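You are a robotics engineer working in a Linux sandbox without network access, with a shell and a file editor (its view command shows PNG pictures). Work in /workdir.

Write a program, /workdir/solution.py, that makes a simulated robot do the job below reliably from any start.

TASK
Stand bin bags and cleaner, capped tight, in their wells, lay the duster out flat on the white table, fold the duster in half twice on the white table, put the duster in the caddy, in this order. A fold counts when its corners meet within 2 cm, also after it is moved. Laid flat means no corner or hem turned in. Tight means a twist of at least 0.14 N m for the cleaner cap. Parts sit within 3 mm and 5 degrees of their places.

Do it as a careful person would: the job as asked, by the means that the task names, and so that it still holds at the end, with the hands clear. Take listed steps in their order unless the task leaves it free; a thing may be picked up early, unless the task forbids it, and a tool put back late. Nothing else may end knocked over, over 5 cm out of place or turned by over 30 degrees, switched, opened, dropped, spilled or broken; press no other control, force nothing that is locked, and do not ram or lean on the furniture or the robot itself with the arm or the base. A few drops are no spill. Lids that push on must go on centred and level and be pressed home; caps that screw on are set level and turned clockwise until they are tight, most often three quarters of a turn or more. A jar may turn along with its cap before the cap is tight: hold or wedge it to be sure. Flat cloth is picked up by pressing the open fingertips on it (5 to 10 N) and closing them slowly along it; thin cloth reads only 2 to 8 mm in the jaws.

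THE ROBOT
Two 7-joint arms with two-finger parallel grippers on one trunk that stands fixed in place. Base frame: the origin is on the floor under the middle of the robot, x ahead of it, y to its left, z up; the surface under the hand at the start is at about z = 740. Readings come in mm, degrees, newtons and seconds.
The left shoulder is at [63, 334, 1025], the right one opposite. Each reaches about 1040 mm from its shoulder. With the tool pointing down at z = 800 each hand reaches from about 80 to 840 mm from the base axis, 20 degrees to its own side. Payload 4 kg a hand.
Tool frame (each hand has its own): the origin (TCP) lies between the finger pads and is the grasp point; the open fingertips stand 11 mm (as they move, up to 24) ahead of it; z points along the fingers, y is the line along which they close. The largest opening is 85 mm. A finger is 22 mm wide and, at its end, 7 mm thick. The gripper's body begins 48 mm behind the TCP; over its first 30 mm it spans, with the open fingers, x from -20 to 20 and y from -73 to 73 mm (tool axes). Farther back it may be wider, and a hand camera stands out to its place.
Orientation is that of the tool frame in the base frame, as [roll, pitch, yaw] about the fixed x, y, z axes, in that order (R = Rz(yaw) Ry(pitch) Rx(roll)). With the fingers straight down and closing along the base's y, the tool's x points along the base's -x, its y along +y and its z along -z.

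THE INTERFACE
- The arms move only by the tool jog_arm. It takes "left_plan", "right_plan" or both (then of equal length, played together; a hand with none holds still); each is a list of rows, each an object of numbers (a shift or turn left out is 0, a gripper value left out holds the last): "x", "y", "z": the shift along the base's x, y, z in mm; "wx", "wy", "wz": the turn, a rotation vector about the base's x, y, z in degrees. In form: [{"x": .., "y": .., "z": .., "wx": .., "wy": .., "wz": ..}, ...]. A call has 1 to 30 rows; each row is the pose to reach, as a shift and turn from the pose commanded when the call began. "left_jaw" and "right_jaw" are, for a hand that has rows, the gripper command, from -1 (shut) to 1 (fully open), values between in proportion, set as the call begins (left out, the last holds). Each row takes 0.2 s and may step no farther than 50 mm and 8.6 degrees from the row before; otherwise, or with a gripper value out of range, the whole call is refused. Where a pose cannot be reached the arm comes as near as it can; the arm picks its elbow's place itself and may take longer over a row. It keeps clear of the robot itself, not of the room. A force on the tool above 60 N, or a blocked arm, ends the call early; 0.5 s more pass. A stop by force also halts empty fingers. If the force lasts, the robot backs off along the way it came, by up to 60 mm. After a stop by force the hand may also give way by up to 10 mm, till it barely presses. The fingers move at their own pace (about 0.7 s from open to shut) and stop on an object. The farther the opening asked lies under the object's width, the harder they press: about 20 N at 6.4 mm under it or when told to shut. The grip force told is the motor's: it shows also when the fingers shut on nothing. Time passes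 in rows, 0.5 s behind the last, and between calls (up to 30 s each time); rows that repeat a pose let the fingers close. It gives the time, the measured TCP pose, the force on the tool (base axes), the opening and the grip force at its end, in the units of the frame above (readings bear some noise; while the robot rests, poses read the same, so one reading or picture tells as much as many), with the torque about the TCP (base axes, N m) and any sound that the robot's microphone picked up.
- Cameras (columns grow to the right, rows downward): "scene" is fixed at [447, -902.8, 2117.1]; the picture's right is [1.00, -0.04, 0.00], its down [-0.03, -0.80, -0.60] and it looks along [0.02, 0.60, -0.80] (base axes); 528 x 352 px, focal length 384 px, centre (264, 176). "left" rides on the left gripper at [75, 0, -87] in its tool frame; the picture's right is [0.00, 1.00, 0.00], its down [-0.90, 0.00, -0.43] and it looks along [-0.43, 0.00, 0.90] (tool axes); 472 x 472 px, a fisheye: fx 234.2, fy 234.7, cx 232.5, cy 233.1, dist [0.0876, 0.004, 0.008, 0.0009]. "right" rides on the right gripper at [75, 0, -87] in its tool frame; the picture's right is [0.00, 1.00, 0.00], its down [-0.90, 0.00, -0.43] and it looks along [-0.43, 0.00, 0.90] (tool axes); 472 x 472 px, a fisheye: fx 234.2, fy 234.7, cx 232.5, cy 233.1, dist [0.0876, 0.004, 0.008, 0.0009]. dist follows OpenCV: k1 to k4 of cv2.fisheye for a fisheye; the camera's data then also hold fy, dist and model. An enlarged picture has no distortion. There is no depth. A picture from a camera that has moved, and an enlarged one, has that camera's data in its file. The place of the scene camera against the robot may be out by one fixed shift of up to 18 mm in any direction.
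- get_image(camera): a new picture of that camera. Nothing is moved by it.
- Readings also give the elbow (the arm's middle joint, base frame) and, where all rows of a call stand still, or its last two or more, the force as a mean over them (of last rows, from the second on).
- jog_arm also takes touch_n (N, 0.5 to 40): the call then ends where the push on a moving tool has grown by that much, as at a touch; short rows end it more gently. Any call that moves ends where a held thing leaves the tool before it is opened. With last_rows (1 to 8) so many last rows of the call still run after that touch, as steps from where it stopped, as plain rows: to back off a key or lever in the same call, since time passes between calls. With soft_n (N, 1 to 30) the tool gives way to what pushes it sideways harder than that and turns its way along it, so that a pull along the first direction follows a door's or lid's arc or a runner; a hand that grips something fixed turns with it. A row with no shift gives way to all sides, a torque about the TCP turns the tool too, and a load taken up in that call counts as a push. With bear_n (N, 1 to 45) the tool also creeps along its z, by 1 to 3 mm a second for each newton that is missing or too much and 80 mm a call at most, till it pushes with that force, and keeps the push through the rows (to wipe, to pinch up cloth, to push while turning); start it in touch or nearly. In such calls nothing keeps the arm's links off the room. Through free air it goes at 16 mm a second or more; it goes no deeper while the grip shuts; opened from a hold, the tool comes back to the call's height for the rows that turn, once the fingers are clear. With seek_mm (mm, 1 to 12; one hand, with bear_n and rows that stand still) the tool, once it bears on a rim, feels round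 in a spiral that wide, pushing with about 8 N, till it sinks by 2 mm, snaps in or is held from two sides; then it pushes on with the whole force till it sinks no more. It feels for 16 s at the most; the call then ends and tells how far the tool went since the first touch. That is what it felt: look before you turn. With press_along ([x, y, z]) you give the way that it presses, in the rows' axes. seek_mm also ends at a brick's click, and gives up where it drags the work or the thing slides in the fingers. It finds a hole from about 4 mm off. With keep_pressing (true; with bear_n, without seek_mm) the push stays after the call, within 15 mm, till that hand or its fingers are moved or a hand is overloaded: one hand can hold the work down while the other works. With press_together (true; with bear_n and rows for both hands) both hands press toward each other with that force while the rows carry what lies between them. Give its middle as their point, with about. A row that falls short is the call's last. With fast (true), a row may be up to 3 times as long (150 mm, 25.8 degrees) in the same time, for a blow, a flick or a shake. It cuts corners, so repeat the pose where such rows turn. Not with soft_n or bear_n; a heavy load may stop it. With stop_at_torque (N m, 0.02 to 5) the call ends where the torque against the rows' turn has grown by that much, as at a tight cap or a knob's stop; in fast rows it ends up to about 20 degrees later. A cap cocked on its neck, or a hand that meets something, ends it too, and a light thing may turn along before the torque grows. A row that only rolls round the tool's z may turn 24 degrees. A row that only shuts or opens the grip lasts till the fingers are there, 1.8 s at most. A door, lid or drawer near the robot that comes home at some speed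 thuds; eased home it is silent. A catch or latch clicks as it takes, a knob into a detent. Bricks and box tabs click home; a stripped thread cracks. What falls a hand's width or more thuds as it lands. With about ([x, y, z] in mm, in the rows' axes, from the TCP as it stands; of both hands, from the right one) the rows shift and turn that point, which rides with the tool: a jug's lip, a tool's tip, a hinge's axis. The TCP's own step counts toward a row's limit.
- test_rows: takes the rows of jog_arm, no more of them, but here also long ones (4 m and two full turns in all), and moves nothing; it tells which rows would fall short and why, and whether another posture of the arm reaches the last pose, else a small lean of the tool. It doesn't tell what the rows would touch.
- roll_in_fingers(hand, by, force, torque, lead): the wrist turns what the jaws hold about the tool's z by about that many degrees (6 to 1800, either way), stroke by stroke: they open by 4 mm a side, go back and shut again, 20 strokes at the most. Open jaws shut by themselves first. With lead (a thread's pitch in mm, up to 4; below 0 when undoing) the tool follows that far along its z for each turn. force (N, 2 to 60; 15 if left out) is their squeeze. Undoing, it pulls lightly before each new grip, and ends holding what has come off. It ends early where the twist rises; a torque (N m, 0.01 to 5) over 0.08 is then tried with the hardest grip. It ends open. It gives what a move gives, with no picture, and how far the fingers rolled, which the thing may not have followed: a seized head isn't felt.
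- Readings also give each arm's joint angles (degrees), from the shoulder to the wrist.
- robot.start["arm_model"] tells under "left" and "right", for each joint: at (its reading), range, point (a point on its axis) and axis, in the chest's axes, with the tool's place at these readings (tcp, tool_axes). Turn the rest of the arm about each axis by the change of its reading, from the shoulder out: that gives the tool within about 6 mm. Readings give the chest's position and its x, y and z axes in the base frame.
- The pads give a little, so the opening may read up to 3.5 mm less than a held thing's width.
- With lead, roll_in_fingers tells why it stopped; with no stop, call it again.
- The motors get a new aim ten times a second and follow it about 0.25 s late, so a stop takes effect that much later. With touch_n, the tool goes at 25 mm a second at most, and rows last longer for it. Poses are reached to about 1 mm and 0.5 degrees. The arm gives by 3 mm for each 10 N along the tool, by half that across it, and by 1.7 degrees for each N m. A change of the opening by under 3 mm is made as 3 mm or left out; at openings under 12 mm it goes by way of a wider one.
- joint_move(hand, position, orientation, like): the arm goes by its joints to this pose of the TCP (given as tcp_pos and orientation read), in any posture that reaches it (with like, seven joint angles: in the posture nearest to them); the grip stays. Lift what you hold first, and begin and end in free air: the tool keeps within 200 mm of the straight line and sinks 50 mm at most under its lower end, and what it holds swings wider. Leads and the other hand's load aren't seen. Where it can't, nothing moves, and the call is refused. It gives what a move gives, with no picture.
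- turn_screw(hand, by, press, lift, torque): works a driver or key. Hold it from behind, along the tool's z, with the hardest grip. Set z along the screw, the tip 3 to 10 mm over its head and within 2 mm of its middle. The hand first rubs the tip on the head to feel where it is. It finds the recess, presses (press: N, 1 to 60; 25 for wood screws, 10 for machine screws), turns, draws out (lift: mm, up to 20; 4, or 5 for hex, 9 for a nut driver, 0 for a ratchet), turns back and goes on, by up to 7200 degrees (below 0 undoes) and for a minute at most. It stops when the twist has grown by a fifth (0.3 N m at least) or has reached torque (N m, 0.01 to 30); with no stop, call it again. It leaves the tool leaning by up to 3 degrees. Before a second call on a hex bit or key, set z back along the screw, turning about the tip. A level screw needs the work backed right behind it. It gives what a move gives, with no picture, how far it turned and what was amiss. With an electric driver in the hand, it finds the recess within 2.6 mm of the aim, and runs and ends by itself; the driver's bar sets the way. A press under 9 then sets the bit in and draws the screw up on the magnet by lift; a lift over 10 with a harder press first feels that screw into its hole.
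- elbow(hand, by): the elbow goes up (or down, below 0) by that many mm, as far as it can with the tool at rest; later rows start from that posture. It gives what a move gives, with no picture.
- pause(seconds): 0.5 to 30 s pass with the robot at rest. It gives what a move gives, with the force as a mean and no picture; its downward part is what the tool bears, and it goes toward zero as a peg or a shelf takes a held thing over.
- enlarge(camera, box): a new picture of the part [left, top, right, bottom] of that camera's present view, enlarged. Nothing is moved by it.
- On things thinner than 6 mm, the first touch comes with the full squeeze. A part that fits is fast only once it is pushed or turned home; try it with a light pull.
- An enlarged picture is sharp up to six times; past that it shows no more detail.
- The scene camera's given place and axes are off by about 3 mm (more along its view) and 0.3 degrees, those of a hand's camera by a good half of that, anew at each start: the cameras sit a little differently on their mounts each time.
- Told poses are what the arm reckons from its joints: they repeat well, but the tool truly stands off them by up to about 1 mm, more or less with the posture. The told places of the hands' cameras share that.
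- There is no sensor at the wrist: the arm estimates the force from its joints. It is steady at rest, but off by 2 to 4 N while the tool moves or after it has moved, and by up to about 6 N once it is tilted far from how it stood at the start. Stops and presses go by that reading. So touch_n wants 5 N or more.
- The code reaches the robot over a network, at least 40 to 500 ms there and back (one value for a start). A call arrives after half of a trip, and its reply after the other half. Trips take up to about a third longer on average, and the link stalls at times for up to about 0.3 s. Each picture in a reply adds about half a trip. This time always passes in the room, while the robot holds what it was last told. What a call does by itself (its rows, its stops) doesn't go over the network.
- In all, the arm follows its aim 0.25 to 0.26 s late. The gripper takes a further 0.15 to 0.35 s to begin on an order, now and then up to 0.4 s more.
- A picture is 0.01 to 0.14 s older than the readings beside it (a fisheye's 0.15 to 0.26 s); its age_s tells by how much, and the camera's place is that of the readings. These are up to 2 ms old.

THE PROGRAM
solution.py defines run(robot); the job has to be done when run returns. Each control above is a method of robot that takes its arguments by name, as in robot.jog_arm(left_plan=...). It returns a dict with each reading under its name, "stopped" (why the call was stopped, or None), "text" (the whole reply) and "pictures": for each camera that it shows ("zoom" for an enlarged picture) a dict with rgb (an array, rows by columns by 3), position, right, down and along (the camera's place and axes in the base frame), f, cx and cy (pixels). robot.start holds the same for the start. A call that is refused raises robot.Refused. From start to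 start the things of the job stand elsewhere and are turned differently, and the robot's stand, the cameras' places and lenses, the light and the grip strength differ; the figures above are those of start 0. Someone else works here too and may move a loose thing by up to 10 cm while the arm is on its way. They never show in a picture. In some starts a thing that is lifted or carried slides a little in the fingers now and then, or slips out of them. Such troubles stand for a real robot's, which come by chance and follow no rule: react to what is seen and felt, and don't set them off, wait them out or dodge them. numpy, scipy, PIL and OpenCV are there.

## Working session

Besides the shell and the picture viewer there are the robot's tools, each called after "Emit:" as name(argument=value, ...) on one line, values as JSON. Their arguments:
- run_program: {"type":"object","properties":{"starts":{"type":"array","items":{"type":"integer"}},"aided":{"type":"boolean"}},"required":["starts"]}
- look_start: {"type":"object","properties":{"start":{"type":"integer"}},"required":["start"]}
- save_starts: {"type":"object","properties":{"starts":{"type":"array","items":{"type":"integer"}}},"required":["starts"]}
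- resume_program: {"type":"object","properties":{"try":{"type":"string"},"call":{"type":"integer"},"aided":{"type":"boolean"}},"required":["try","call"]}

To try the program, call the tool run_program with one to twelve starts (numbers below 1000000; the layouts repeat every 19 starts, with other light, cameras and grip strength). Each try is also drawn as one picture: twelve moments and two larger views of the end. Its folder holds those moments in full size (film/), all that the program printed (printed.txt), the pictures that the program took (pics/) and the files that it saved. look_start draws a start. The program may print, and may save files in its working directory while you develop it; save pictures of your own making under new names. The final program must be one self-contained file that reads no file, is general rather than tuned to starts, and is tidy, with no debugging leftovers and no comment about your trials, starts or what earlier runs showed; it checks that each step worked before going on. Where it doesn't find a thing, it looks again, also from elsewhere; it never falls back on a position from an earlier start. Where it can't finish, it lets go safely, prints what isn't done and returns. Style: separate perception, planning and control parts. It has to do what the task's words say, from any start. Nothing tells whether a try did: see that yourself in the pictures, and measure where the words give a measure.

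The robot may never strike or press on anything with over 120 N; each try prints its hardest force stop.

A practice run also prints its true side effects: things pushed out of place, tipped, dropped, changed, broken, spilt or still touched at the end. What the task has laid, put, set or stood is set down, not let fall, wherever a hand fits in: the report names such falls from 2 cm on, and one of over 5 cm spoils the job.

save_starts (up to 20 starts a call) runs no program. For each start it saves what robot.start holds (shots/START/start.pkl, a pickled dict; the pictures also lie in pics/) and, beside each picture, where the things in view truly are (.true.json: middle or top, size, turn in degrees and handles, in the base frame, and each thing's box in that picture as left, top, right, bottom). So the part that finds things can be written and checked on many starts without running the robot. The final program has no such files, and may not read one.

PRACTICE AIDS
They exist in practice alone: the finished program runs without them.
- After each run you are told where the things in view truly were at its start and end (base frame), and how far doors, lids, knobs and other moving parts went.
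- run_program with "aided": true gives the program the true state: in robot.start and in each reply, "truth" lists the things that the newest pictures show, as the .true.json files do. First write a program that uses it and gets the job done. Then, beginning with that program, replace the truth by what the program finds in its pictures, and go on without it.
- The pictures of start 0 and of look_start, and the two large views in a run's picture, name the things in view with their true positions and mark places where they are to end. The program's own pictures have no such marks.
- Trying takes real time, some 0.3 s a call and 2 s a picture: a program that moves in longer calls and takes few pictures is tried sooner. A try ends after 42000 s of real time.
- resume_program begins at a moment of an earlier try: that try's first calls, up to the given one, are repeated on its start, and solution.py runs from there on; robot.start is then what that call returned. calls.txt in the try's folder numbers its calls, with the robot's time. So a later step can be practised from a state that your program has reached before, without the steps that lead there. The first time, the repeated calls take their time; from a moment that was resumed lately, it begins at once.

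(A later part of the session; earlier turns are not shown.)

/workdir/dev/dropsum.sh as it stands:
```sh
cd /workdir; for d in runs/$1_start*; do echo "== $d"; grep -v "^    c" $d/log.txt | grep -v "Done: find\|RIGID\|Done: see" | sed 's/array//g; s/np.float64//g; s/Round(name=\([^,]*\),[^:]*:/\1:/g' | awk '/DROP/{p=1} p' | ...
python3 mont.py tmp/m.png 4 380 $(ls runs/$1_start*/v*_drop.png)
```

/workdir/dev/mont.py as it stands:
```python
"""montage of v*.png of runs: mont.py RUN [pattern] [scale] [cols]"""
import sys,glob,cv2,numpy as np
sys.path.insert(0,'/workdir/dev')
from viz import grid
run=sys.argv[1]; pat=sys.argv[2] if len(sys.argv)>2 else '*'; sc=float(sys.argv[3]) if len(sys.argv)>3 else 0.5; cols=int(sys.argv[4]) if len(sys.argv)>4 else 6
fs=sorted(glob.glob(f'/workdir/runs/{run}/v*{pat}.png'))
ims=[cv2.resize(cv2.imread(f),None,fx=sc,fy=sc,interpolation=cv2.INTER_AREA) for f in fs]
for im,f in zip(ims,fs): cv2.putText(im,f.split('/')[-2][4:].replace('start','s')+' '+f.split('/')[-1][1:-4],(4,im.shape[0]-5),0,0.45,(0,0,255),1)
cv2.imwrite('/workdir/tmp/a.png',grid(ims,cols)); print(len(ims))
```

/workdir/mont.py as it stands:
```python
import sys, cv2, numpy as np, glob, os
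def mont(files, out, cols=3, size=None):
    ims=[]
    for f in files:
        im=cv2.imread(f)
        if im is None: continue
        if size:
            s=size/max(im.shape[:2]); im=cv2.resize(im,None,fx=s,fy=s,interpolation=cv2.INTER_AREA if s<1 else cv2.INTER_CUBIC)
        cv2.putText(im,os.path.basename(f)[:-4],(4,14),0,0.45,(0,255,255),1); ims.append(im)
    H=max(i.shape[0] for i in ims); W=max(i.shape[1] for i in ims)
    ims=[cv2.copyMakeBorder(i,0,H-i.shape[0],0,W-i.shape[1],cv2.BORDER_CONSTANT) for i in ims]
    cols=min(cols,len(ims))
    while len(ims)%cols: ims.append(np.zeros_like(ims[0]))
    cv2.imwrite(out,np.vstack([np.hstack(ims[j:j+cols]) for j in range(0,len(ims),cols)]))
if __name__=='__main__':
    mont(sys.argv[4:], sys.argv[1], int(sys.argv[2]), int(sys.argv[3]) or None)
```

Emit:
run_program(starts=[1319,1320,1321,1322,1323,1324,1325,1326,1327,1328,1329,1331], aided=true)

```text
start 1319: the program ran to its end; ended at 547 s after 259 calls; force stops 0; side effects: none; picture: runs/095_start1319/film.png
truly, at the start (base frame, mm): cleaner bottle middle [283.0, -24.0, 810.0], turned -94.0 degrees; bin bag roll middle [290.0, -178.0, 800.0], turned 156.0 degrees; cleaner cap middle [294.0, -351.0, 750.0], turned 98.0 degrees; duster middle [404.0, 339.0, 761.0], its own corners [[302.0, 273.0, 759.0], [417.0, 252.0, 749.0], [422.0, 303.0, 792.0], [407.0, 491.0, 743.0]], 31% lying open; white table top [490.0, 40.0, 740.0], turned -90.0 degrees; caddy top [470.0, -230.0, 744.0], turned -90.0 degrees; caddy middle [470.0, -270.0, 762.0], turned -90.0 degrees
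truly, at the end (base frame, mm): cleaner bottle middle [520.0, -383.0, 814.0], turned 28.0 degrees; bin bag roll middle [416.0, -382.0, 804.0], turned 36.0 degrees; cleaner cap middle [520.0, -383.0, 881.0], turned -159.0 degrees; duster middle [404.0, 339.0, 761.0], its own corners [[302.0, 273.0, 759.0], [417.0, 252.0, 749.0], [422.0, 303.0, 792.0], [407.0, 491.0, 743.0]], 31% lying open; white table top [490.0, 40.0, 740.0], turned -90.0 degrees; caddy top [470.0, -230.0, 744.0], turned -90.0 degrees; caddy middle [470.0, -270.0, 762.0], turned -90.0 degrees; order thirteen bag middle [610.0, -700.0, 868.0], turned -87.0 degrees; rag middle [420.0, -729.0, 752.0], its own corners [[375.0, -664.0, 743.0], [370.0, -675.0, 749.0], [348.0, -680.0, 743.0], [362.0, -669.0, 758.0]], 31% lying open

start 1320: the program ran to its end; ended at 686 s after 419 calls; force stops 0; side effects: none; picture: runs/095_start1320/film.png
truly, at the start (base frame, mm): cleaner bottle middle [403.0, -579.0, 810.0], turned 79.0 degrees; bin bag roll middle [461.0, -120.0, 800.0], turned 59.0 degrees; cleaner cap middle [396.0, -468.0, 750.0], turned 100.0 degrees; duster middle [528.0, 334.0, 760.0], its own corners [[417.0, 393.0, 757.0], [498.0, 238.0, 746.0], [514.0, 267.0, 793.0], [601.0, 467.0, 743.0]], 33% lying open; white table top [590.0, -60.0, 740.0], turned -90.0 degrees; caddy top [570.0, -330.0, 744.0], turned -90.0 degrees; caddy middle [570.0, -370.0, 762.0], turned -90.0 degrees
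truly, at the end (base frame, mm): cleaner bottle middle [619.0, -482.0, 814.0], turned -40.0 degrees; bin bag roll middle [515.0, -481.0, 804.0], turned -62.0 degrees; cleaner cap middle [619.0, -482.0, 881.0], turned -54.0 degrees; duster middle [528.0, 334.0, 760.0], its own corners [[417.0, 393.0, 757.0], [498.0, 238.0, 746.0], [514.0, 267.0, 793.0], [601.0, 467.0, 743.0]], 33% lying open; white table top [590.0, -60.0, 740.0], turned -90.0 degrees; caddy top [570.0, -330.0, 744.0], turned -90.0 degrees; caddy middle [570.0, -370.0, 762.0], turned -90.0 degrees

start 1321: the program ran to its end; ended at 459 s after 251 calls; force stops 0; side effects: none; picture: runs/095_start1321/film.png
truly, at the start (base frame, mm): cleaner bottle middle [284.0, -452.0, 810.0], turned 132.0 degrees; bin bag roll middle [322.0, -329.0, 800.0], turned 83.0 degrees; cleaner cap middle [278.0, -383.0, 750.0], turned -91.0 degrees; duster middle [409.0, 298.0, 760.0], its own corners [[290.0, 342.0, 756.0], [389.0, 195.0, 745.0], [408.0, 231.0, 793.0], [471.0, 434.0, 743.0]], 33% lying open; white table top [490.0, -60.0, 740.0], turned -90.0 degrees; caddy top [470.0, -330.0, 744.0], turned -90.0 degrees; caddy middle [470.0, -370.0, 762.0], turned -90.0 degrees
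truly, at the end (base frame, mm): cleaner bottle middle [520.0, -481.0, 814.0], turned 28.0 degrees; bin bag roll middle [415.0, -483.0, 804.0], turned -8.0 degrees; cleaner cap middle [520.0, -481.0, 881.0], turned -176.0 degrees; duster middle [409.0, 298.0, 760.0], its own corners [[290.0, 342.0, 756.0], [389.0, 195.0, 745.0], [408.0, 231.0, 793.0], [471.0, 434.0, 743.0]], 33% lying open; white table top [490.0, -60.0, 740.0], turned -90.0 degrees; caddy top [470.0, -330.0, 744.0], turned -90.0 degrees; caddy middle [470.0, -370.0, 762.0], turned -90.0 degrees; door lever middle [822.0, 662.0, 1021.0], turned to -0.0 degrees (shut 0.0, open 40.0)
truly, parts that move: door lever turns from 0 (shut) to 40 (open) degrees: -0 at the start, -0 to -0 on the way, -0 at the end

start 1322: the program ran to its end; ended at 919 s after 525 calls; force stops 0; side effects: none; picture: runs/095_start1322/film.png
truly, at the start (base frame, mm): cleaner bottle middle [415.0, -430.0, 810.0], turned -95.0 degrees; bin bag roll middle [433.0, -127.0, 800.0], turned -112.0 degrees; cleaner cap middle [438.0, -348.0, 750.0], turned -4.0 degrees; duster middle [609.0, 323.0, 760.0], its own corners [[480.0, 370.0, 750.0], [571.0, 235.0, 746.0], [595.0, 259.0, 793.0], [688.0, 455.0, 743.0]], 34% lying open; white table top [640.0, -10.0, 740.0], turned -90.0 degrees; caddy top [620.0, -280.0, 744.0], turned -90.0 degrees; caddy middle [620.0, -320.0, 762.0], turned -90.0 degrees
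truly, at the end (base frame, mm): cleaner bottle middle [690.0, -449.0, 814.0], turned 138.0 degrees; bin bag roll middle [586.0, -441.0, 804.0], turned 42.0 degrees; cleaner cap middle [690.0, -449.0, 881.0], turned -132.0 degrees; duster middle [609.0, 323.0, 760.0], its own corners [[480.0, 370.0, 750.0], [571.0, 235.0, 746.0], [595.0, 259.0, 793.0], [688.0, 455.0, 743.0]], 34% lying open; white table top [640.0, -10.0, 740.0], turned -90.0 degrees; caddy top [651.0, -294.0, 744.0], turned -94.0 degrees; caddy middle [648.0, -334.0, 762.0], turned -94.0 degrees

start 1323: the program ran to its end; ended at 437 s after 246 calls; force stops 0; side effects: none; picture: runs/095_start1323/film.png
truly, at the start (base frame, mm): cleaner bottle middle [398.0, -343.0, 810.0], turned -108.0 degrees; bin bag roll middle [400.0, -181.0, 800.0], turned -63.0 degrees; cleaner cap middle [348.0, -13.0, 750.0], turned -37.0 degrees; duster middle [587.0, 367.0, 760.0], its own corners [[500.0, 451.0, 756.0], [538.0, 276.0, 745.0], [567.0, 303.0, 794.0], [682.0, 480.0, 743.0]], 34% lying open; white table top [590.0, 90.0, 740.0], turned -90.0 degrees; caddy top [570.0, -180.0, 744.0], turned -90.0 degrees; caddy middle [570.0, -220.0, 762.0], turned -90.0 degrees
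truly, at the end (base frame, mm): cleaner bottle middle [621.0, -333.0, 814.0], turned 127.0 degrees; bin bag roll middle [516.0, -332.0, 804.0], turned 177.0 degrees; cleaner cap middle [621.0, -333.0, 881.0], turned 136.0 degrees; duster middle [587.0, 367.0, 760.0], its own corners [[500.0, 451.0, 756.0], [538.0, 276.0, 745.0], [567.0, 303.0, 794.0], [682.0, 480.0, 743.0]], 34% lying open; white table top [590.0, 90.0, 740.0], turned -90.0 degrees; caddy top [570.0, -180.0, 744.0], turned -90.0 degrees; caddy middle [570.0, -220.0, 762.0], turned -90.0 degrees; rag middle [520.0, -679.0, 752.0], its own corners [[475.0, -614.0, 743.0], [470.0, -625.0, 749.0], [448.0, -630.0, 743.0], [462.0, -619.0, 758.0]], 31% lying open; order thirteen bag middle [710.0, -650.0, 868.0], turned -87.0 degrees

start 1324: the program ran to its end; ended at 502 s after 293 calls; force stops 0; side effects: none; picture: runs/095_start1324/film.png
truly, at the start (base frame, mm): cleaner bottle middle [380.0, -536.0, 810.0], turned -110.0 degrees; bin bag roll middle [403.0, -364.0, 800.0], turned -36.0 degrees; cleaner cap middle [392.0, -240.0, 750.0], turned 41.0 degrees; duster middle [546.0, 266.0, 760.0], its own corners [[432.0, 217.0, 758.0], [543.0, 176.0, 748.0], [565.0, 231.0, 774.0], [572.0, 414.0, 743.0]], 32% lying open; white table top [590.0, -60.0, 740.0], turned -90.0 degrees; caddy top [570.0, -330.0, 744.0], turned -90.0 degrees; caddy middle [570.0, -370.0, 762.0], turned -90.0 degrees
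truly, at the end (base frame, mm): cleaner bottle middle [620.0, -482.0, 814.0], turned 109.0 degrees; bin bag roll middle [514.0, -481.0, 804.0], turned 94.0 degrees; cleaner cap middle [620.0, -482.0, 881.0], turned -98.0 degrees; duster middle [546.0, 266.0, 760.0], its own corners [[432.0, 217.0, 758.0], [543.0, 176.0, 748.0], [565.0, 231.0, 774.0], [572.0, 414.0, 743.0]], 32% lying open; white table top [590.0, -60.0, 740.0], turned -90.0 degrees; caddy top [570.0, -330.0, 744.0], turned -90.0 degrees; caddy middle [570.0, -370.0, 762.0], turned -90.0 degrees

start 1325: the program ran to its end; ended at 422 s after 243 calls; force stops 0; side effects: cleaner cap on the floor; picture: runs/095_start1325/film.png
truly, at the start (base frame, mm): cleaner bottle middle [392.0, -381.0, 810.0], turned 66.0 degrees; bin bag roll middle [424.0, -174.0, 800.0], turned -152.0 degrees; cleaner cap middle [429.0, -498.0, 750.0], turned -145.0 degrees; duster middle [524.0, 255.0, 761.0], its own corners [[417.0, 196.0, 764.0], [533.0, 168.0, 749.0], [546.0, 228.0, 775.0], [533.0, 406.0, 743.0]], 32% lying open; white table top [640.0, -10.0, 740.0], turned -90.0 degrees; caddy top [620.0, -280.0, 744.0], turned -90.0 degrees; caddy middle [620.0, -320.0, 762.0], turned -90.0 degrees
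truly, at the end (base frame, mm): cleaner bottle middle [443.0, -80.0, 810.0], turned 66.0 degrees; bin bag roll middle [566.0, -431.0, 804.0], turned -1.0 degrees; cleaner cap middle [65.0, -242.0, 17.0], turned 6.0 degrees; duster middle [524.0, 255.0, 761.0], its own corners [[417.0, 196.0, 764.0], [533.0, 168.0, 749.0], [546.0, 228.0, 775.0], [533.0, 406.0, 743.0]], 32% lying open; white table top [640.0, -10.0, 740.0], turned -90.0 degrees; caddy top [620.0, -279.0, 744.0], turned -90.0 degrees; caddy middle [620.0, -319.0, 762.0], turned -90.0 degrees

start 1326: the program ran to its end; ended at 432 s after 218 calls; force stops 0; side effects: none; picture: runs/095_start1326/film.png
truly, at the start (base frame, mm): cleaner bottle middle [534.0, -470.0, 810.0], turned 79.0 degrees; bin bag roll middle [508.0, -242.0, 800.0], turned 61.0 degrees; cleaner cap middle [518.0, -24.0, 750.0], turned -141.0 degrees; duster middle [636.0, 405.0, 761.0], its own corners [[525.0, 452.0, 751.0], [625.0, 305.0, 745.0], [634.0, 338.0, 803.0], [678.0, 548.0, 743.0]], 32% lying open; white table top [690.0, 40.0, 740.0], turned -90.0 degrees; caddy top [670.0, -230.0, 744.0], turned -90.0 degrees; caddy middle [670.0, -270.0, 762.0], turned -90.0 degrees
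truly, at the end (base frame, mm): cleaner bottle middle [721.0, -382.0, 814.0], turned -25.0 degrees; bin bag roll middle [616.0, -382.0, 804.0], turned -44.0 degrees; cleaner cap middle [721.0, -382.0, 881.0], turned 81.0 degrees; duster middle [636.0, 405.0, 761.0], its own corners [[525.0, 452.0, 751.0], [625.0, 305.0, 745.0], [634.0, 338.0, 803.0], [678.0, 548.0, 743.0]], 32% lying open; white table top [690.0, 40.0, 740.0], turned -90.0 degrees; caddy top [670.0, -230.0, 744.0], turned -90.0 degrees; caddy middle [670.0, -270.0, 762.0], turned -90.0 degrees

start 1327: the program ran to its end; ended at 347 s after 217 calls; force stops 0; side effects: none; picture: runs/095_start1327/film.png
truly, at the start (base frame, mm): cleaner bottle middle [455.0, -404.0, 810.0], turned 114.0 degrees; bin bag roll middle [440.0, -482.0, 800.0], turned -100.0 degrees; cleaner cap middle [469.0, -298.0, 750.0], turned 47.0 degrees; duster middle [671.0, 268.0, 761.0], its own corners [[555.0, 311.0, 751.0], [660.0, 168.0, 745.0], [661.0, 194.0, 791.0], [730.0, 407.0, 743.0]], 32% lying open; white table top [690.0, -10.0, 740.0], turned -90.0 degrees; caddy top [670.0, -280.0, 744.0], turned -90.0 degrees; caddy middle [670.0, -320.0, 762.0], turned -90.0 degrees
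truly, at the end (base frame, mm): cleaner bottle middle [722.0, -432.0, 814.0], turned -6.0 degrees; bin bag roll middle [616.0, -432.0, 804.0], turned -115.0 degrees; cleaner cap middle [722.0, -432.0, 881.0], turned -83.0 degrees; duster middle [671.0, 268.0, 761.0], its own corners [[555.0, 311.0, 751.0], [660.0, 168.0, 745.0], [661.0, 194.0, 791.0], [730.0, 407.0, 743.0]], 32% lying open; white table top [690.0, -10.0, 740.0], turned -90.0 degrees; caddy top [670.0, -280.0, 744.0], turned -90.0 degrees; caddy middle [670.0, -320.0, 762.0], turned -90.0 degrees

start 1328: the program ran to its end; ended at 348 s after 219 calls; force stops 0; side effects: none; picture: runs/095_start1328/film.png
truly, at the start (base frame, mm): cleaner bottle middle [335.0, -302.0, 810.0], turned 12.0 degrees; bin bag roll middle [339.0, -447.0, 800.0], turned 56.0 degrees; cleaner cap middle [339.0, -373.0, 750.0], turned -52.0 degrees; duster middle [461.0, 337.0, 761.0], its own corners [[360.0, 269.0, 757.0], [476.0, 253.0, 748.0], [480.0, 304.0, 792.0], [456.0, 489.0, 743.0]], 31% lying open; white table top [540.0, 40.0, 740.0], turned -90.0 degrees; caddy top [520.0, -230.0, 744.0], turned -90.0 degrees; caddy middle [520.0, -270.0, 762.0], turned -90.0 degrees
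truly, at the end (base frame, mm): cleaner bottle middle [570.0, -382.0, 814.0], turned -129.0 degrees; bin bag roll middle [466.0, -383.0, 804.0], turned -4.0 degrees; cleaner cap middle [570.0, -382.0, 881.0], turned 143.0 degrees; duster middle [461.0, 337.0, 761.0], its own corners [[360.0, 269.0, 757.0], [476.0, 253.0, 748.0], [480.0, 304.0, 792.0], [456.0, 489.0, 743.0]], 31% lying open; white table top [540.0, 40.0, 740.0], turned -90.0 degrees; caddy top [520.0, -230.0, 744.0], turned -90.0 degrees; caddy middle [520.0, -270.0, 762.0], turned -90.0 degrees; order thirteen bag middle [660.0, -700.0, 868.0], turned -87.0 degrees; rag middle [470.0, -729.0, 752.0], its own corners [[425.0, -664.0, 743.0], [420.0, -675.0, 749.0], [398.0, -680.0, 743.0], [412.0, -669.0, 758.0]], 31% lying open

start 1329: the program ran to its end; ended at 499 s after 274 calls; force stops 0; side effects: none; picture: runs/095_start1329/film.png
truly, at the start (base frame, mm): cleaner bottle middle [392.0, -294.0, 810.0], turned 120.0 degrees; bin bag roll middle [402.0, -70.0, 800.0], turned -179.0 degrees; cleaner cap middle [363.0, -468.0, 750.0], turned -158.0 degrees; duster middle [605.0, 329.0, 758.0], its own corners [[485.0, 289.0, 763.0], [594.0, 242.0, 748.0], [757.0, 299.0, 753.0], [633.0, 481.0, 743.0]], 39% lying open; white table top [590.0, 40.0, 740.0], turned -90.0 degrees; caddy top [570.0, -230.0, 744.0], turned -90.0 degrees; caddy middle [570.0, -270.0, 762.0], turned -90.0 degrees
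truly, at the end (base frame, mm): cleaner bottle middle [620.0, -383.0, 814.0], turned -21.0 degrees; bin bag roll middle [515.0, -383.0, 804.0], turned 61.0 degrees; cleaner cap middle [620.0, -383.0, 881.0], turned -41.0 degrees; duster middle [605.0, 329.0, 758.0], its own corners [[485.0, 289.0, 763.0], [594.0, 242.0, 748.0], [757.0, 299.0, 753.0], [633.0, 481.0, 743.0]], 39% lying open; white table top [590.0, 40.0, 740.0], turned -90.0 degrees; caddy top [570.0, -230.0, 744.0], turned -90.0 degrees; caddy middle [570.0, -270.0, 762.0], turned -90.0 degrees

start 1331: the program ran to its end; ended at 249 s after 140 calls; force stops 0; side effects: none; picture: runs/095_start1331/film.png
truly, at the start (base frame, mm): cleaner bottle middle [336.0, -506.0, 810.0], turned 162.0 degrees; bin bag roll middle [316.0, -121.0, 800.0], turned 118.0 degrees; cleaner cap middle [328.0, -226.0, 750.0], turned -66.0 degrees; duster middle [457.0, 269.0, 761.0], its own corners [[342.0, 227.0, 769.0], [453.0, 182.0, 748.0], [472.0, 230.0, 788.0], [485.0, 421.0, 743.0]], 31% lying open; white table top [540.0, -60.0, 740.0], turned -90.0 degrees; caddy top [520.0, -330.0, 744.0], turned -90.0 degrees; caddy middle [520.0, -370.0, 762.0], turned -90.0 degrees
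truly, at the end (base frame, mm): cleaner bottle middle [411.0, -109.0, 810.0], turned 162.0 degrees; bin bag roll middle [466.0, -482.0, 804.0], turned -18.0 degrees; cleaner cap middle [151.0, -162.0, 56.0], turned -59.0 degrees; duster middle [457.0, 269.0, 761.0], its own corners [[342.0, 227.0, 769.0], [453.0, 182.0, 748.0], [472.0, 230.0, 788.0], [485.0, 421.0, 743.0]], 31% lying open; white table top [540.0, -60.0, 740.0], turned -90.0 degrees; caddy top [520.0, -330.0, 744.0], turned -90.0 degrees; caddy middle [520.0, -370.0, 762.0], turned -90.0 degrees
```

```bash
cd /workdir; sh dev/dropsum.sh 095 | grep -v "survey (\|Done: lay"
```

```text
== runs/095_start1319
[170 t=366 r=317] DROP capped cleaner 0.37 tilt 6 at [ 520. -335.] gap 0.0
[173 t=370 r=320] Trouble: the capped cleaner is not between the fingers.
[200 t=412 r=352] sees_lying ('capped cleaner', ([ 482., -228.,  765.]), True, (([ 480.88888889, -226.44444444,  765.        ]), ([-0.30901699,  0.95105652,  0.        ])))
[209 t=439 r=372] sees_lying ('capped cleaner', ([ 280., -330.,  765.]), True, (([ 272.71428571, -330.        ,  765.        ]), ([-1.9873808e-18,  1.0000000e+00,  0.0000000e+00])))
[247 t=529 r=436] Done: stand the cleaner in its well.
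== runs/095_start1320
[66 t=99 r=73] DROP bin bag roll 0.49 tilt 6 at [ 486. -261.] gap 0.0
[69 t=101 r=74] Trouble: the bin bag roll is not between the fingers.
[96 t=135 r=106] sees_lying ('bin bag roll', ([ 468., -164.,  758.]), True, (([ 470. , -165.6,  758. ]), ([0.06975647, 0.99756405, 0.        ])))
[105 t=156 r=118] sees_lying ('bin bag roll', ([420., -70., 758.]), True, (([422.33333333, -68.25      , 758.        ]), ([6.24754174e-17, 1.00000000e+00, 0.00000000e+00])))
[145 t=217 r=164] sees_lying ('bin bag roll', ([420., -56., 758.]), True, (([420.33333333, -51.33333333, 758.        ]), ([-0.0348995 ,  0.99939083,  0.        ])))
[157 t=246 r=179] Trouble: the fingers did not close on the fallen bin bag roll.
[176 t=271 r=203] sees_lying ('bin bag roll', ([420.,  22., 758.]), True, (([420.        ,  16.66666667, 758.        ]), ([-0.0348995 ,  0.99939083,  0.        ])))
[185 t=293 r=216] sees_lying ('bin bag roll', ([420., -70., 758.]), True, (([420.        , -63.58333333, 758.        ]), ([6.24754174e-17, 1.00000000e+00, 0.00000000e+00])))
[203 t=332 r=240] Trouble: the bin bag roll is not between the fingers.
[224 t=358 r=259] Trouble: the bin bag roll is not between the fingers.
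[243 t=383 r=286] sees_lying ('bin bag roll', ([360., -80., 758.]), True, (([360.5, -75.5, 758. ]), ([-0.83867057, -0.54463904,  0.        ])))
[252 t=403 r=301] sees_lying ('bin bag roll', ([420., -70., 758.]), True, (([414.66666667, -77.25      , 758.        ]), ([-1.596594e-16, -1.000000e+00,  0.000000e+00])))
[283 t=462 r=342] Done: stand the bin bags in their well.
[384 t=640 r=513] Done: cap the cleaner tight.
[407 t=676 r=540] Done: stand the cleaner in its well.
== runs/095_start1321
[176 t=323 r=291] DROP capped cleaner 0.92 tilt 3 at [ 521. -477.] gap 0.0
[179 t=326 r=293] Trouble: the capped cleaner is not between the fingers.
[194 t=347 r=312] sees_lying ('capped cleaner', ([ 348., -716.,  765.]), True, (([ 346.42857143, -719.85714286,  765.        ]), ([ 0.74314483, -0.66913061,  0.        ])))
[203 t=370 r=330] sees_lying ('capped cleaner', ([ 278., -311.,  765.]), True, (([ 284.75, -312.25,  765.  ]), ([ 0.01745241, -0.9998477 ,  0.        ])))
[239 t=447 r=385] Done: stand the cleaner in its well.
== runs/095_start1322
[342 t=622 r=502] DROP bin bag roll 0.64 tilt 8 at [ 515. -250.] gap 0.0
[345 t=624 r=504] Trouble: the bin bag roll is not between the fingers.
[388 t=685 r=549] Done: stand the bin bags in their well.
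[490 t=869 r=716] Done: cap the cleaner tight.
[513 t=907 r=746] Done: stand the cleaner in its well.
== runs/095_start1323
[168 t=302 r=258] DROP capped cleaner 0.78 tilt 8 at [ 621. -316.] gap 0.0
[171 t=304 r=260] Trouble: the capped cleaner is not between the fingers.
[190 t=329 r=283] sees_lying ('capped cleaner', ([ 612., -200.,  765.]), True, (([ 609.09090909, -202.        ,  765.        ]), ([-0.58778525,  0.80901699,  0.        ])))
[199 t=352 r=301] sees_lying ('capped cleaner', ([380.,  20., 765.]), True, (([378.   ,  20.125, 765.   ]), ([-0.01745241,  0.9998477 ,  0.        ])))
[234 t=424 r=356] Done: stand the cleaner in its well.
== runs/095_start1324
[47 t=76 r=57] DROP bin bag roll 0.46 tilt 1 at [ 514. -441.] gap 0.0
[50 t=78 r=59] Trouble: the bin bag roll is not between the fingers.
[73 t=109 r=91] sees_lying ('bin bag roll', ([ 516., -354.,  758.]), True, (([ 515., -358.,  758.]), ([6.123234e-17, 1.000000e+00, 0.000000e+00])))
[82 t=130 r=105] sees_lying ('bin bag roll', ([ 380., -189.,  758.]), True, (([ 371.2, -184.6,  758. ]), ([0.17364818, 0.98480775, 0.        ])))
[113 t=190 r=143] Done: stand the bin bags in their well.
[213 t=369 r=320] Done: cap the cleaner tight.
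[222 t=383 r=329] Trouble: the capped cleaner is not between the fingers.
[237 t=400 r=346] sees_lying ('capped cleaner', ([420.,   0., 765.]), True, (([421.625,  -1.   , 765.   ]), ([0.12186934, 0.99254615, 0.        ])))
[246 t=421 r=361] sees_lying ('capped cleaner', ([420., -70., 765.]), True, (([419.        , -70.74996948, 765.        ]), ([-0.01745241,  0.9998477 ,  0.        ])))
[281 t=491 r=414] Done: stand the cleaner in its well.
== runs/095_start1325
[188 t=356 r=251] DROP cleaner cap 1.0 tilt 6 at [367. -81.] gap 169.0
[191 t=358 r=253] Trouble: the cleaner cap is not between the fingers.
[206 t=377 r=274] sees_lying ('cleaner cap', ([442., -82., 757.]), False, None)
[208 t=378 r=275] sees_lying ('cleaner cap', ([442., -82., 757.]), False, None)
[210 t=380 r=277] sees_lying ('cleaner cap', ([430., -76., 757.]), False, None)
[236 t=412 r=311] sees_lying ('cleaner cap', ([442., -64., 757.]), False, None)
[238 t=414 r=312] sees_lying ('cleaner cap', ([442., -64., 757.]), False, None)
[240 t=416 r=314] sees_lying ('cleaner cap', ([448., -94., 757.]), False, None)
[240 t=416 r=314] survey RAISED the cleaner cap was not found on the table
[240 t=416 r=314] Trouble: the cleaner cap was not found on the table.
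[241 t=417 r=315] Stopped, since the cleaner cap was not found on the table. Not done: cap the cleaner tight; stand the cleaner in its well; lay the duster out, fold it twice and put it in the caddy; see that b
== runs/095_start1326
[68 t=137 r=94] DROP cleaner bottle 0.63 tilt 19 at [ 502. -274.] gap 59.0
[71 t=141 r=96] Trouble: the cleaner bottle is not between the fingers.
[183 t=370 r=306] Done: cap the cleaner tight.
[206 t=414 r=341] Done: stand the cleaner in its well.
== runs/095_start1327
[85 t=135 r=96] DROP cleaner cap 0.15 tilt 14 at [ 461. -266.] gap 99.0
[88 t=137 r=97] Trouble: the cleaner cap is not between the fingers.
[182 t=299 r=253] Done: cap the cleaner tight.
[205 t=335 r=289] Done: stand the cleaner in its well.
== runs/095_start1328
[67 t=108 r=79] DROP cleaner bottle 0.46 tilt 1 at [ 365. -177.] gap 45.0
[70 t=110 r=80] Trouble: the cleaner bottle is not between the fingers.
[186 t=301 r=257] Done: cap the cleaner tight.
[207 t=337 r=291] Done: stand the cleaner in its well.
== runs/095_start1329
[83 t=138 r=95] DROP cleaner cap 0.1 tilt 6 at [ 360. -423.] gap 102.0
[86 t=140 r=96] Trouble: the cleaner cap is not between the fingers.
[109 t=171 r=120] sees_lying ('cleaner cap', ([ 432., -602.,  757.]), True, (([ 428.25, -603.25,  757.  ]), ([0.94551858, 0.32556815, 0.        ])))
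[118 t=196 r=136] sees_lying ('cleaner cap', ([ 380., -329.,  757.]), True, (([ 367.47058824, -328.        ,  757.        ]), ([0.0348995 , 0.99939083, 0.        ])))
[239 t=448 r=363] Done: cap the cleaner tight.
[262 t=487 r=394] Done: stand the cleaner in its well.
== runs/095_start1331
[81 t=158 r=106] DROP cleaner cap 0.72 tilt 15 at [ 334. -142.] gap 109.0
[84 t=162 r=108] Trouble: the cleaner cap is not between the fingers.
[99 t=184 r=129] sees_lying ('cleaner cap', ([ 418., -110.,  757.]), False, None)
[101 t=186 r=131] sees_lying ('cleaner cap', ([ 418., -110.,  757.]), False, None)
[103 t=188 r=133] sees_lying ('cleaner cap', ([ 430., -104.,  757.]), False, None)
[117 t=212 r=156] sees_lying ('cleaner cap', ([400., -98., 757.]), False, None)
[119 t=214 r=158] sees_lying ('cleaner cap', ([400., -98., 757.]), False, None)
[121 t=216 r=160] sees_lying ('cleaner cap', ([418., -92., 757.]), False, None)
[135 t=240 r=183] sees_lying ('cleaner cap', ([ 412., -122.,  757.]), False, None)
[137 t=242 r=185] sees_lying ('cleaner cap', ([ 412., -122.,  757.]), False, None)
[137 t=242 r=185] survey RAISED the cleaner cap was not found on the table
[137 t=242 r=185] Trouble: the cleaner cap was not found on the table.
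[138 t=244 r=186] Stopped, since the cleaner cap was not found on the table. Not done: cap the cleaner tight; stand the cleaner in its well; lay the duster out, fold it twice and put it in the caddy; see that b
```

View /workdir/tmp/m.png

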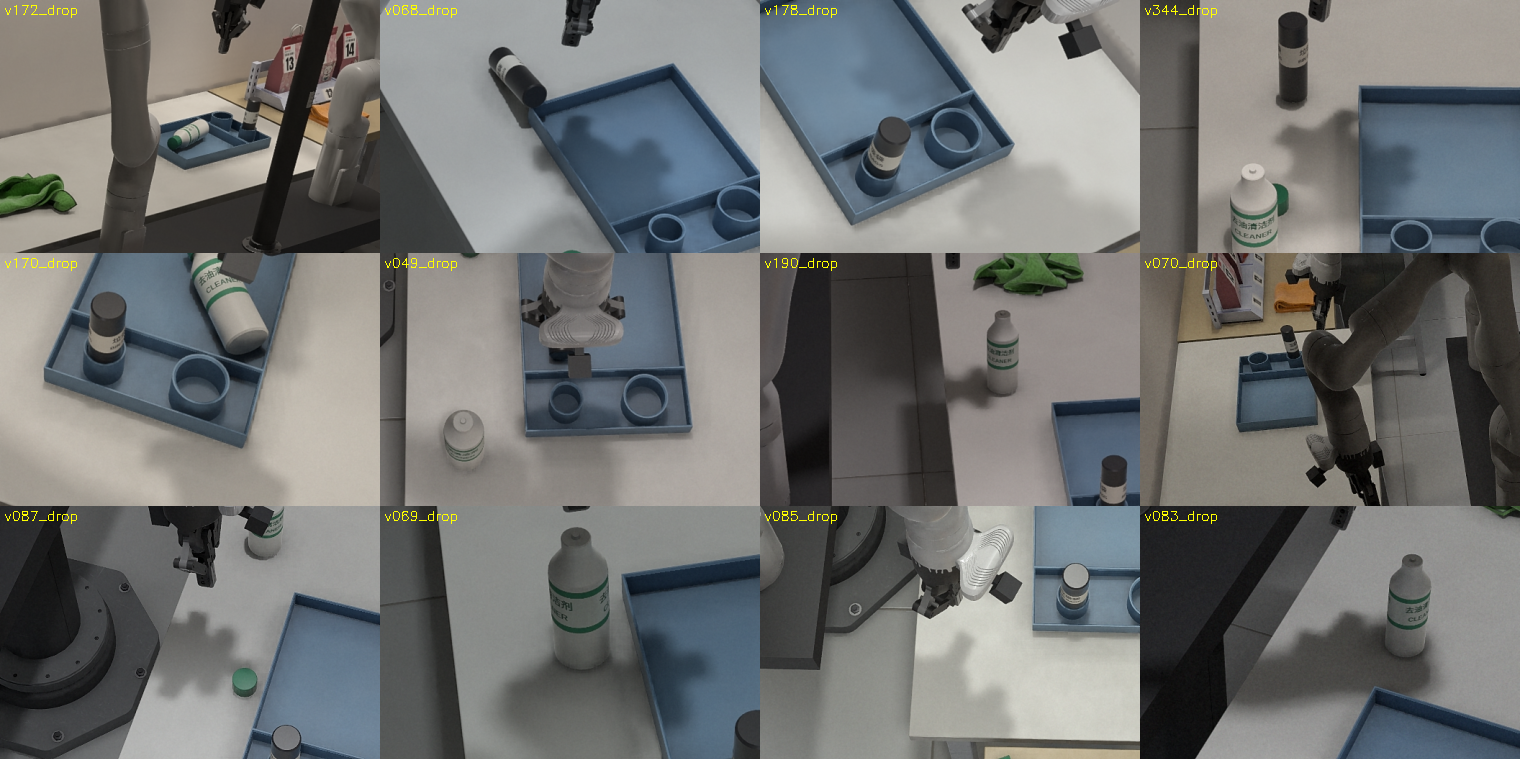

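```bash
cd /workdir; for s in 1320 1322 1325; do echo "== $s"; sed 's/ # .*//' runs/095_start$s/log.txt | grep "^\[\|!!" | sed 's/array//g; s/np.float64//g; s/Round(name=\([^,]*\),[^:]*:/\1:/g; s/; the commanded.*//' | awk '{print} /DROP/{exit}' | cut -c1-220; done; ls runs/095_start1322/pics | wc -l
```

```text
== 1320
[30 t=53 r=41] survey ({'bin bag roll': [460.0, -120.0, 860.0], 'cleaner bottle': [403.0, -579.0, 880.0], 'cleaner cap': [396.0, -467.0, 761.0]}, {})
[30 t=53 r=41] Done: find the things.
    c39 t=67.0 jog_arm  |r n=30 p=[462.2,-132.9,903.8] f=[0.8,0.8,1.0] tz=0.0 o=0.0 g=27.0 j=[5,31,-31,98,19,56,-18] !! stopped in row 5 (right hand): the held thing left the tool
[40 t=68 r=50] Trouble: the bin bag roll is not between the fingers.
[55 t=83 r=63] survey ({'cleaner bottle': [403.0, -579.0, 880.0], 'cleaner cap': [396.0, -467.0, 761.0], 'bin bag roll': [460.0, -121.0, 860.0]}, {})
[66 t=99 r=73] DROP bin bag roll 0.49 tilt 6 at [ 486. -261.] gap 0.0
== 1322
[30 t=54 r=41] survey ({'bin bag roll': [433.0, -127.0, 860.0], 'cleaner bottle': [416.0, -430.0, 880.0], 'cleaner cap': [438.0, -348.0, 761.0]}, {})
[30 t=54 r=41] Done: find the things.
    c38 t=71.0 jog_arm  |r n=20 p=[563.5,-356.7,902.6] f=[-1.7,1.3,0.0] tz=0.02 o=0.0 g=27.9 j=[2,34,8,87,-6,59,-82] !! stopped in row 20 (right hand): the held thing left the tool
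[39 t=72 r=52] Trouble: the bin bag roll is not between the fingers.
[54 t=96 r=78] sees_lying ('bin bag roll', ([ 636., -420.,  758.]), True, (([ 627.5, -409.5,  758. ]), ([-0.51503807, -0.8571673 ,  0.        ])))
[54 t=96 r=78] survey ({'cleaner bottle': [416.0, -430.0, 880.0], 'cleaner cap': [438.0, -348.0, 761.0]}, {'bin bag roll': (([ 627.5, -409.5,  758. ]), ([-0.51503807, -0.8571673 ,  0.        ]))})
    c56 t=103.1 jog_arm touch_n=12 |r n=2 p=[628.2,-410.4,788.6] f=[-1.5,1.2,2.7] tz=-0.03 o=60.0 g=0.1 j=[-20,54,-24,76,23,55,51] !! stopped in row 2 (right hand): the force on the tool changed by as much as was asked
    c60 t=112.6 jog_arm touch_n=12 |r n=2 p=[640.0,-416.7,788.4] f=[-2.9,1.2,0.6] tz=0.08 o=60.4 g=1.5 j=[-20,55,-23,73,22,57,53] !! stopped in row 2 (right hand): the force on the tool changed by as much as was asked
    c64 t=121.1 jog_arm touch_n=12 |r n=2 p=[619.1,-406.3,814.3] f=[-1.4,0.3,0.8] tz=0.05 o=60.4 g=0.1 j=[-20,49,-22,80,21,53,51] !! stopped in row 1 (right hand): the force on the tool changed by as much as was asked
[66 t=125 r=97] Trouble: the fingers did not close on the fallen bin bag roll.
[81 t=147 r=118] sees_lying ('bin bag roll', ([ 642., -420.,  758.]), True, (([ 628.5, -414. ,  758. ]), ([-0.42261826, -0.90630779,  0.        ])))
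[81 t=147 r=118] survey ({'cleaner bottle': [416.0, -430.0, 880.0], 'cleaner cap': [438.0, -348.0, 761.0]}, {'bin bag roll': (([ 628.5, -414. ,  758. ]), ([-0.42261826, -0.90630779,  0.        ]))})
    c83 t=154.1 jog_arm touch_n=12 |r n=2 p=[628.9,-414.2,788.6] f=[-3.0,-0.5,2.4] tz=0.01 o=60.4 g=1.0 j=[-23,55,-28,76,27,56,55] !! stopped in row 2 (right hand): the force on the tool changed by as much as was asked
    c87 t=167.8 jog_arm touch_n=12 |r n=2 p=[641.6,-420.4,785.1] f=[-5.3,1.6,0.0] tz=-0.02 o=60.8 g=1.1 j=[-22,56,-27,72,26,59,57] !! stopped in row 2 (right hand): the force on the tool changed by as much as was asked
    c91 t=177.2 jog_arm touch_n=12 |r n=2 p=[617.9,-410.4,818.0] f=[-1.9,-0.1,3.8] tz=-0.07 o=60.8 g=0.3 j=[-23,50,-28,79,26,56,54] !! stopped in row 1 (right hand): the force on the tool changed by as much as was asked
[93 t=181 r=142] Trouble: the fingers did not close on the fallen bin bag roll.
[132 t=238 r=196] sees_lying ('bin bag roll', ([ 642., -420.,  758.]), True, (([ 643.66666667, -419.        ,  758.        ]), ([-0.52991926, -0.8480481 ,  0.        ])))
[132 t=238 r=196] survey ({'cleaner bottle': [416.0, -430.0, 880.0], 'cleaner cap': [438.0, -348.0, 761.0]}, {'bin bag roll': (([ 643.66666667, -419.        ,  758.        ]), ([-0.52991926, -0.8480481 ,  0.        ]))})
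    c134 t=244.7 jog_arm touch_n=12 |r n=2 p=[644.3,-419.0,788.4] f=[-1.8,-0.5,0.6] tz=0.09 o=60.4 g=0.2 j=[-25,58,-34,72,33,60,45] !! stopped in row 2 (right hand): the force on the tool changed by as much as was asked
    c138 t=253.8 jog_arm touch_n=12 |r n=2 p=[656.3,-426.8,788.3] f=[-3.4,0.5,1.8] tz=-0.04 o=60.8 g=1.4 j=[-24,59,-33,67,32,62,48] !! stopped in row 2 (right hand): the force on the tool changed by as much as was asked
    c142 t=261.9 jog_arm touch_n=12 |r n=2 p=[634.8,-416.4,814.0] f=[-1.0,0.3,0.6] tz=-0.05 o=60.4 g=0.1 j=[-24,53,-32,75,31,59,44] !! stopped in row 1 (right hand): the force on the tool changed by as much as was asked
[144 t=266 r=216] Trouble: the fingers did not close on the fallen bin bag roll.
[159 t=288 r=238] sees_lying ('bin bag roll', ([ 654., -420.,  758.]), True, (([ 644.5, -423. ,  758. ]), ([-0.39073113, -0.92050485,  0.        ])))
[159 t=288 r=238] survey ({'cleaner bottle': [416.0, -430.0, 880.0], 'cleaner cap': [438.0, -348.0, 761.0]}, {'bin bag roll': (([ 644.5, -423. ,  758. ]), ([-0.39073113, -0.92050485,  0.        ]))})
    c161 t=295.2 jog_arm touch_n=12 |r n=2 p=[644.9,-423.0,788.7] f=[-0.5,-0.1,1.8] tz=-0.03 o=60.4 g=0.2 j=[-27,59,-38,71,36,62,53] !! stopped in row 2 (right hand): the force on the tool changed by as much as was asked
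    c165 t=307.6 jog_arm touch_n=12 |r n=2 p=[658.7,-428.2,812.7] f=[-1.2,0.7,-0.5] tz=0.06 o=60.4 g=0.1 j=[-26,59,-38,66,35,66,56] !! stopped in row 1 (right hand): the force on the tool changed by as much as was asked
    c169 t=316.0 jog_arm touch_n=12 |r n=2 p=[633.6,-418.3,817.4] f=[-2.4,-1.4,1.8] tz=0.1 o=61.2 g=0.5 j=[-27,55,-37,75,35,61,52] !! stopped in row 1 (right hand): the force on the tool changed by as much as was asked
[171 t=320 r=264] Trouble: the fingers did not close on the fallen bin bag roll.
[210 t=376 r=318] sees_lying ('bin bag roll', ([ 660., -426.,  758.]), True, (([ 660.5, -424.5,  758. ]), ([-0.51503807, -0.8571673 ,  0.        ])))
[210 t=376 r=318] survey ({'cleaner bottle': [416.0, -430.0, 880.0], 'cleaner cap': [438.0, -348.0, 761.0]}, {'bin bag roll': (([ 660.5, -424.5,  758. ]), ([-0.51503807, -0.8571673 ,  0.        ]))})
    c212 t=383.1 jog_arm touch_n=12 |r n=2 p=[661.0,-425.2,788.6] f=[-2.5,2.3,1.2] tz=0.15 o=60.4 g=0.3 j=[-27,62,-40,66,38,65,45] !! stopped in row 2 (right hand): the force on the tool changed by as much as was asked
    c216 t=392.7 jog_arm touch_n=12 |r n=2 p=[673.0,-431.9,788.3] f=[-2.4,2.0,1.4] tz=0.11 o=60.8 g=1.6 j=[-26,63,-40,62,37,67,47] !! stopped in row 2 (right hand): the force on the tool changed by as much as was asked
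    c220 t=402.4 jog_arm touch_n=12 |r n=2 p=[647.5,-417.4,797.3] f=[-2.0,2.7,0.7] tz=0.11 o=60.0 g=0.1 j=[-26,58,-38,71,38,62,42] !! stopped in row 2 (right hand): the force on the tool changed by as much as was asked
[222 t=406 r=341] Trouble: the fingers did not close on the fallen bin bag roll.
[265 t=467 r=396] sees_lying ('bin bag roll', ([ 648., -420.,  758.]), True, (([ 651., -426.,  758.]), ([-0.30901699, -0.95105652,  0.        ])))
[265 t=467 r=396] survey ({'cleaner bottle': [416.0, -430.0, 880.0], 'cleaner cap': [438.0, -348.0, 761.0]}, {'bin bag roll': (([ 651., -426.,  758.]), ([-0.30901699, -0.95105652,  0.        ]))})
    c267 t=474.3 jog_arm touch_n=12 |r n=2 p=[656.6,-428.2,801.1] f=[-2.8,1.8,0.9] tz=0.08 o=60.8 g=0.1 j=[-14,53,-9,71,9,55,-104] !! stopped in row 2 (right hand): the force on the tool changed by as much as was asked
    c270 t=482.9 jog_arm touch_n=6 |r n=7 p=[424.7,-17.8,782.2] f=[-0.2,1.9,0.6] tz=0.08 o=35.1 g=31.9 j=[33,43,-11,98,11,41,-140] !! stopped in row 3 (right hand): the force on the tool changed by as much as was asked
[274 t=491 r=413] sees_lying ('bin bag roll', ([428., -19., 758.]), True, (([425.33333333, -22.75427246, 758.        ]), ([-1.596594e-16, -1.000000e+00,  0.000000e+00])))
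    c278 t=502.3 jog_arm  |r n=17 p=[425.0,-60.9,863.4] f=[0.9,-0.6,-0.7] tz=0.25 o=0.0 g=25.6 j=[-29,53,-66,118,31,22,44] !! stopped in row 6 (right hand): the held thing left the tool
[312 t=555 r=463] sees_lying ('bin bag roll', ([426., -24., 758.]), True, (([425.        , -12.66666667, 758.        ]), ([-1.596594e-16, -1.000000e+00,  0.000000e+00])))
[312 t=555 r=463] survey ({'cleaner bottle': [416.0, -430.0, 880.0], 'cleaner cap': [438.0, -348.0, 761.0]}, {'bin bag roll': (([425.        , -12.66666667, 758.        ]), ([-1.596594e-16, -1.000000e+00,  0.000000e+00])
    c317 t=568.9 jog_arm touch_n=6 |r n=9 p=[428.3,-18.6,767.1] f=[-0.2,-1.2,-1.9] tz=-0.03 o=35.1 g=37.3 j=[20,49,-32,98,36,43,19] !! stopped in row 9 (right hand): the force on the tool changed by as much as was asked
[321 t=577 r=476] sees_lying ('bin bag roll', ([428., -19., 758.]), True, (([429.        , -26.42093913, 758.        ]), ([-1.596594e-16, -1.000000e+00,  0.000000e+00])))
    c326 t=593.4 jog_arm touch_n=6 |r n=10 p=[428.7,-48.8,844.6] f=[-2.7,1.2,0.9] tz=0.31 o=35.5 g=37.8 j=[45,61,-18,64,36,99,21] !! stopped in row 10 (right hand): the force on the tool changed by as much as was asked
    c338 t=617.0 jog_arm  |r n=13 p=[497.8,-212.9,902.6] f=[-1.6,0.5,-0.6] tz=0.0 o=0.0 g=20.6 j=[5,32,-12,92,3,61,-49] !! stopped in row 12 (right hand): the held thing left the tool
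[342 t=622 r=502] DROP bin bag roll 0.64 tilt 8 at [ 515. -250.] gap 0.0
== 1325
[30 t=55 r=39] survey ({'bin bag roll': [424.0, -173.0, 860.0], 'cleaner bottle': [392.0, -382.0, 880.0], 'cleaner cap': [429.0, -498.0, 761.0]}, {})
[30 t=55 r=39] Done: find the things.
    c45 t=79.1 jog_arm touch_n=7 |r n=19 p=[565.9,-434.0,898.8] f=[-0.2,-0.1,0.6] tz=0.01 o=32.9 g=35.5 j=[-4,36,13,85,-8,60,-72] !! stopped in row 3 (right hand): the force on the tool changed by as much as was asked
    c47 t=93.6 jog_arm bear_n=10 seek_mm=6 |r n=2 p=[558.5,-433.9,891.0] f=[1.2,-0.1,0.7] tz=0.02 o=0.0 g=20.5 j=[-4,35,13,87,-8,58,-69] !! the right tool went since the first touch: [-7.5, 0.6, -7.5] | stopped in row 2 
[49 t=99 r=71] Trouble: the bin bag roll is not between the fingers.
[72 t=133 r=103] sees_lying ('bin bag roll', ([ 562., -310.,  758.]), True, (([ 559., -306.,  758.]), ([6.123234e-17, 1.000000e+00, 0.000000e+00])))
[72 t=133 r=103] survey ({'cleaner bottle': [392.0, -382.0, 880.0], 'cleaner cap': [429.0, -498.0, 761.0]}, {'bin bag roll': (([ 559., -306.,  758.]), ([6.123234e-17, 1.000000e+00, 0.000000e+00]))})
[81 t=158 r=118] sees_lying ('bin bag roll', ([432., -20., 758.]), True, (([433.        , -28.02648926, 758.        ]), ([-0.01745241,  0.9998477 ,  0.        ])))
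    c85 t=169.6 jog_arm  |r n=17 p=[432.3,12.0,864.1] f=[-2.2,1.3,1.4] tz=0.37 o=0.0 g=26.4 j=[50,66,-20,48,38,109,25] !! stopped in row 5 (right hand): the held thing left the tool
[119 t=222 r=164] sees_lying ('bin bag roll', ([430., -16., 758.]), True, (([432.        , -10.66666667, 758.        ]), ([-0.0348995 ,  0.99939083,  0.        ])))
[119 t=222 r=164] survey ({'cleaner bottle': [392.0, -382.0, 880.0], 'cleaner cap': [429.0, -498.0, 761.0]}, {'bin bag roll': (([432.        , -10.66666667, 758.        ]), ([-0.0348995 ,  0.99939083,  0.        ]))})
    c124 t=236.1 jog_arm touch_n=6 |r n=9 p=[432.1,-19.2,767.4] f=[-0.2,1.1,3.0] tz=0.08 o=35.3 g=34.5 j=[19,50,-34,98,38,44,19] !! stopped in row 9 (right hand): the force on the tool changed by as much as was asked
[128 t=245 r=176] sees_lying ('bin bag roll', ([432., -20., 758.]), True, (([432.66666667, -18.69315592, 758.        ]), ([6.24754174e-17, 1.00000000e+00, 0.00000000e+00])))
    c133 t=261.9 jog_arm touch_n=6 |r n=10 p=[432.0,4.4,844.9] f=[-0.1,-2.9,1.6] tz=0.2 o=35.6 g=35.3 j=[-21,59,-62,116,34,12,42] !! stopped in row 9 (right hand): the force on the tool changed by as much as was asked
[159 t=308 r=217] Done: stand the bin bags in their well.
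    c185 t=353.1 jog_arm right_jaw=1.0 |r n=2 p=[367.2,-80.8,967.9] f=[0.1,2.7,-0.3] tz=0.03 o=85.2 g=0.1 j=[32,21,-14,97,8,69,-48] !! heard: thud, thud, thud
[188 t=356 r=251] DROP cleaner cap 1.0 tilt 6 at [367. -81.] gap 169.0
350
```

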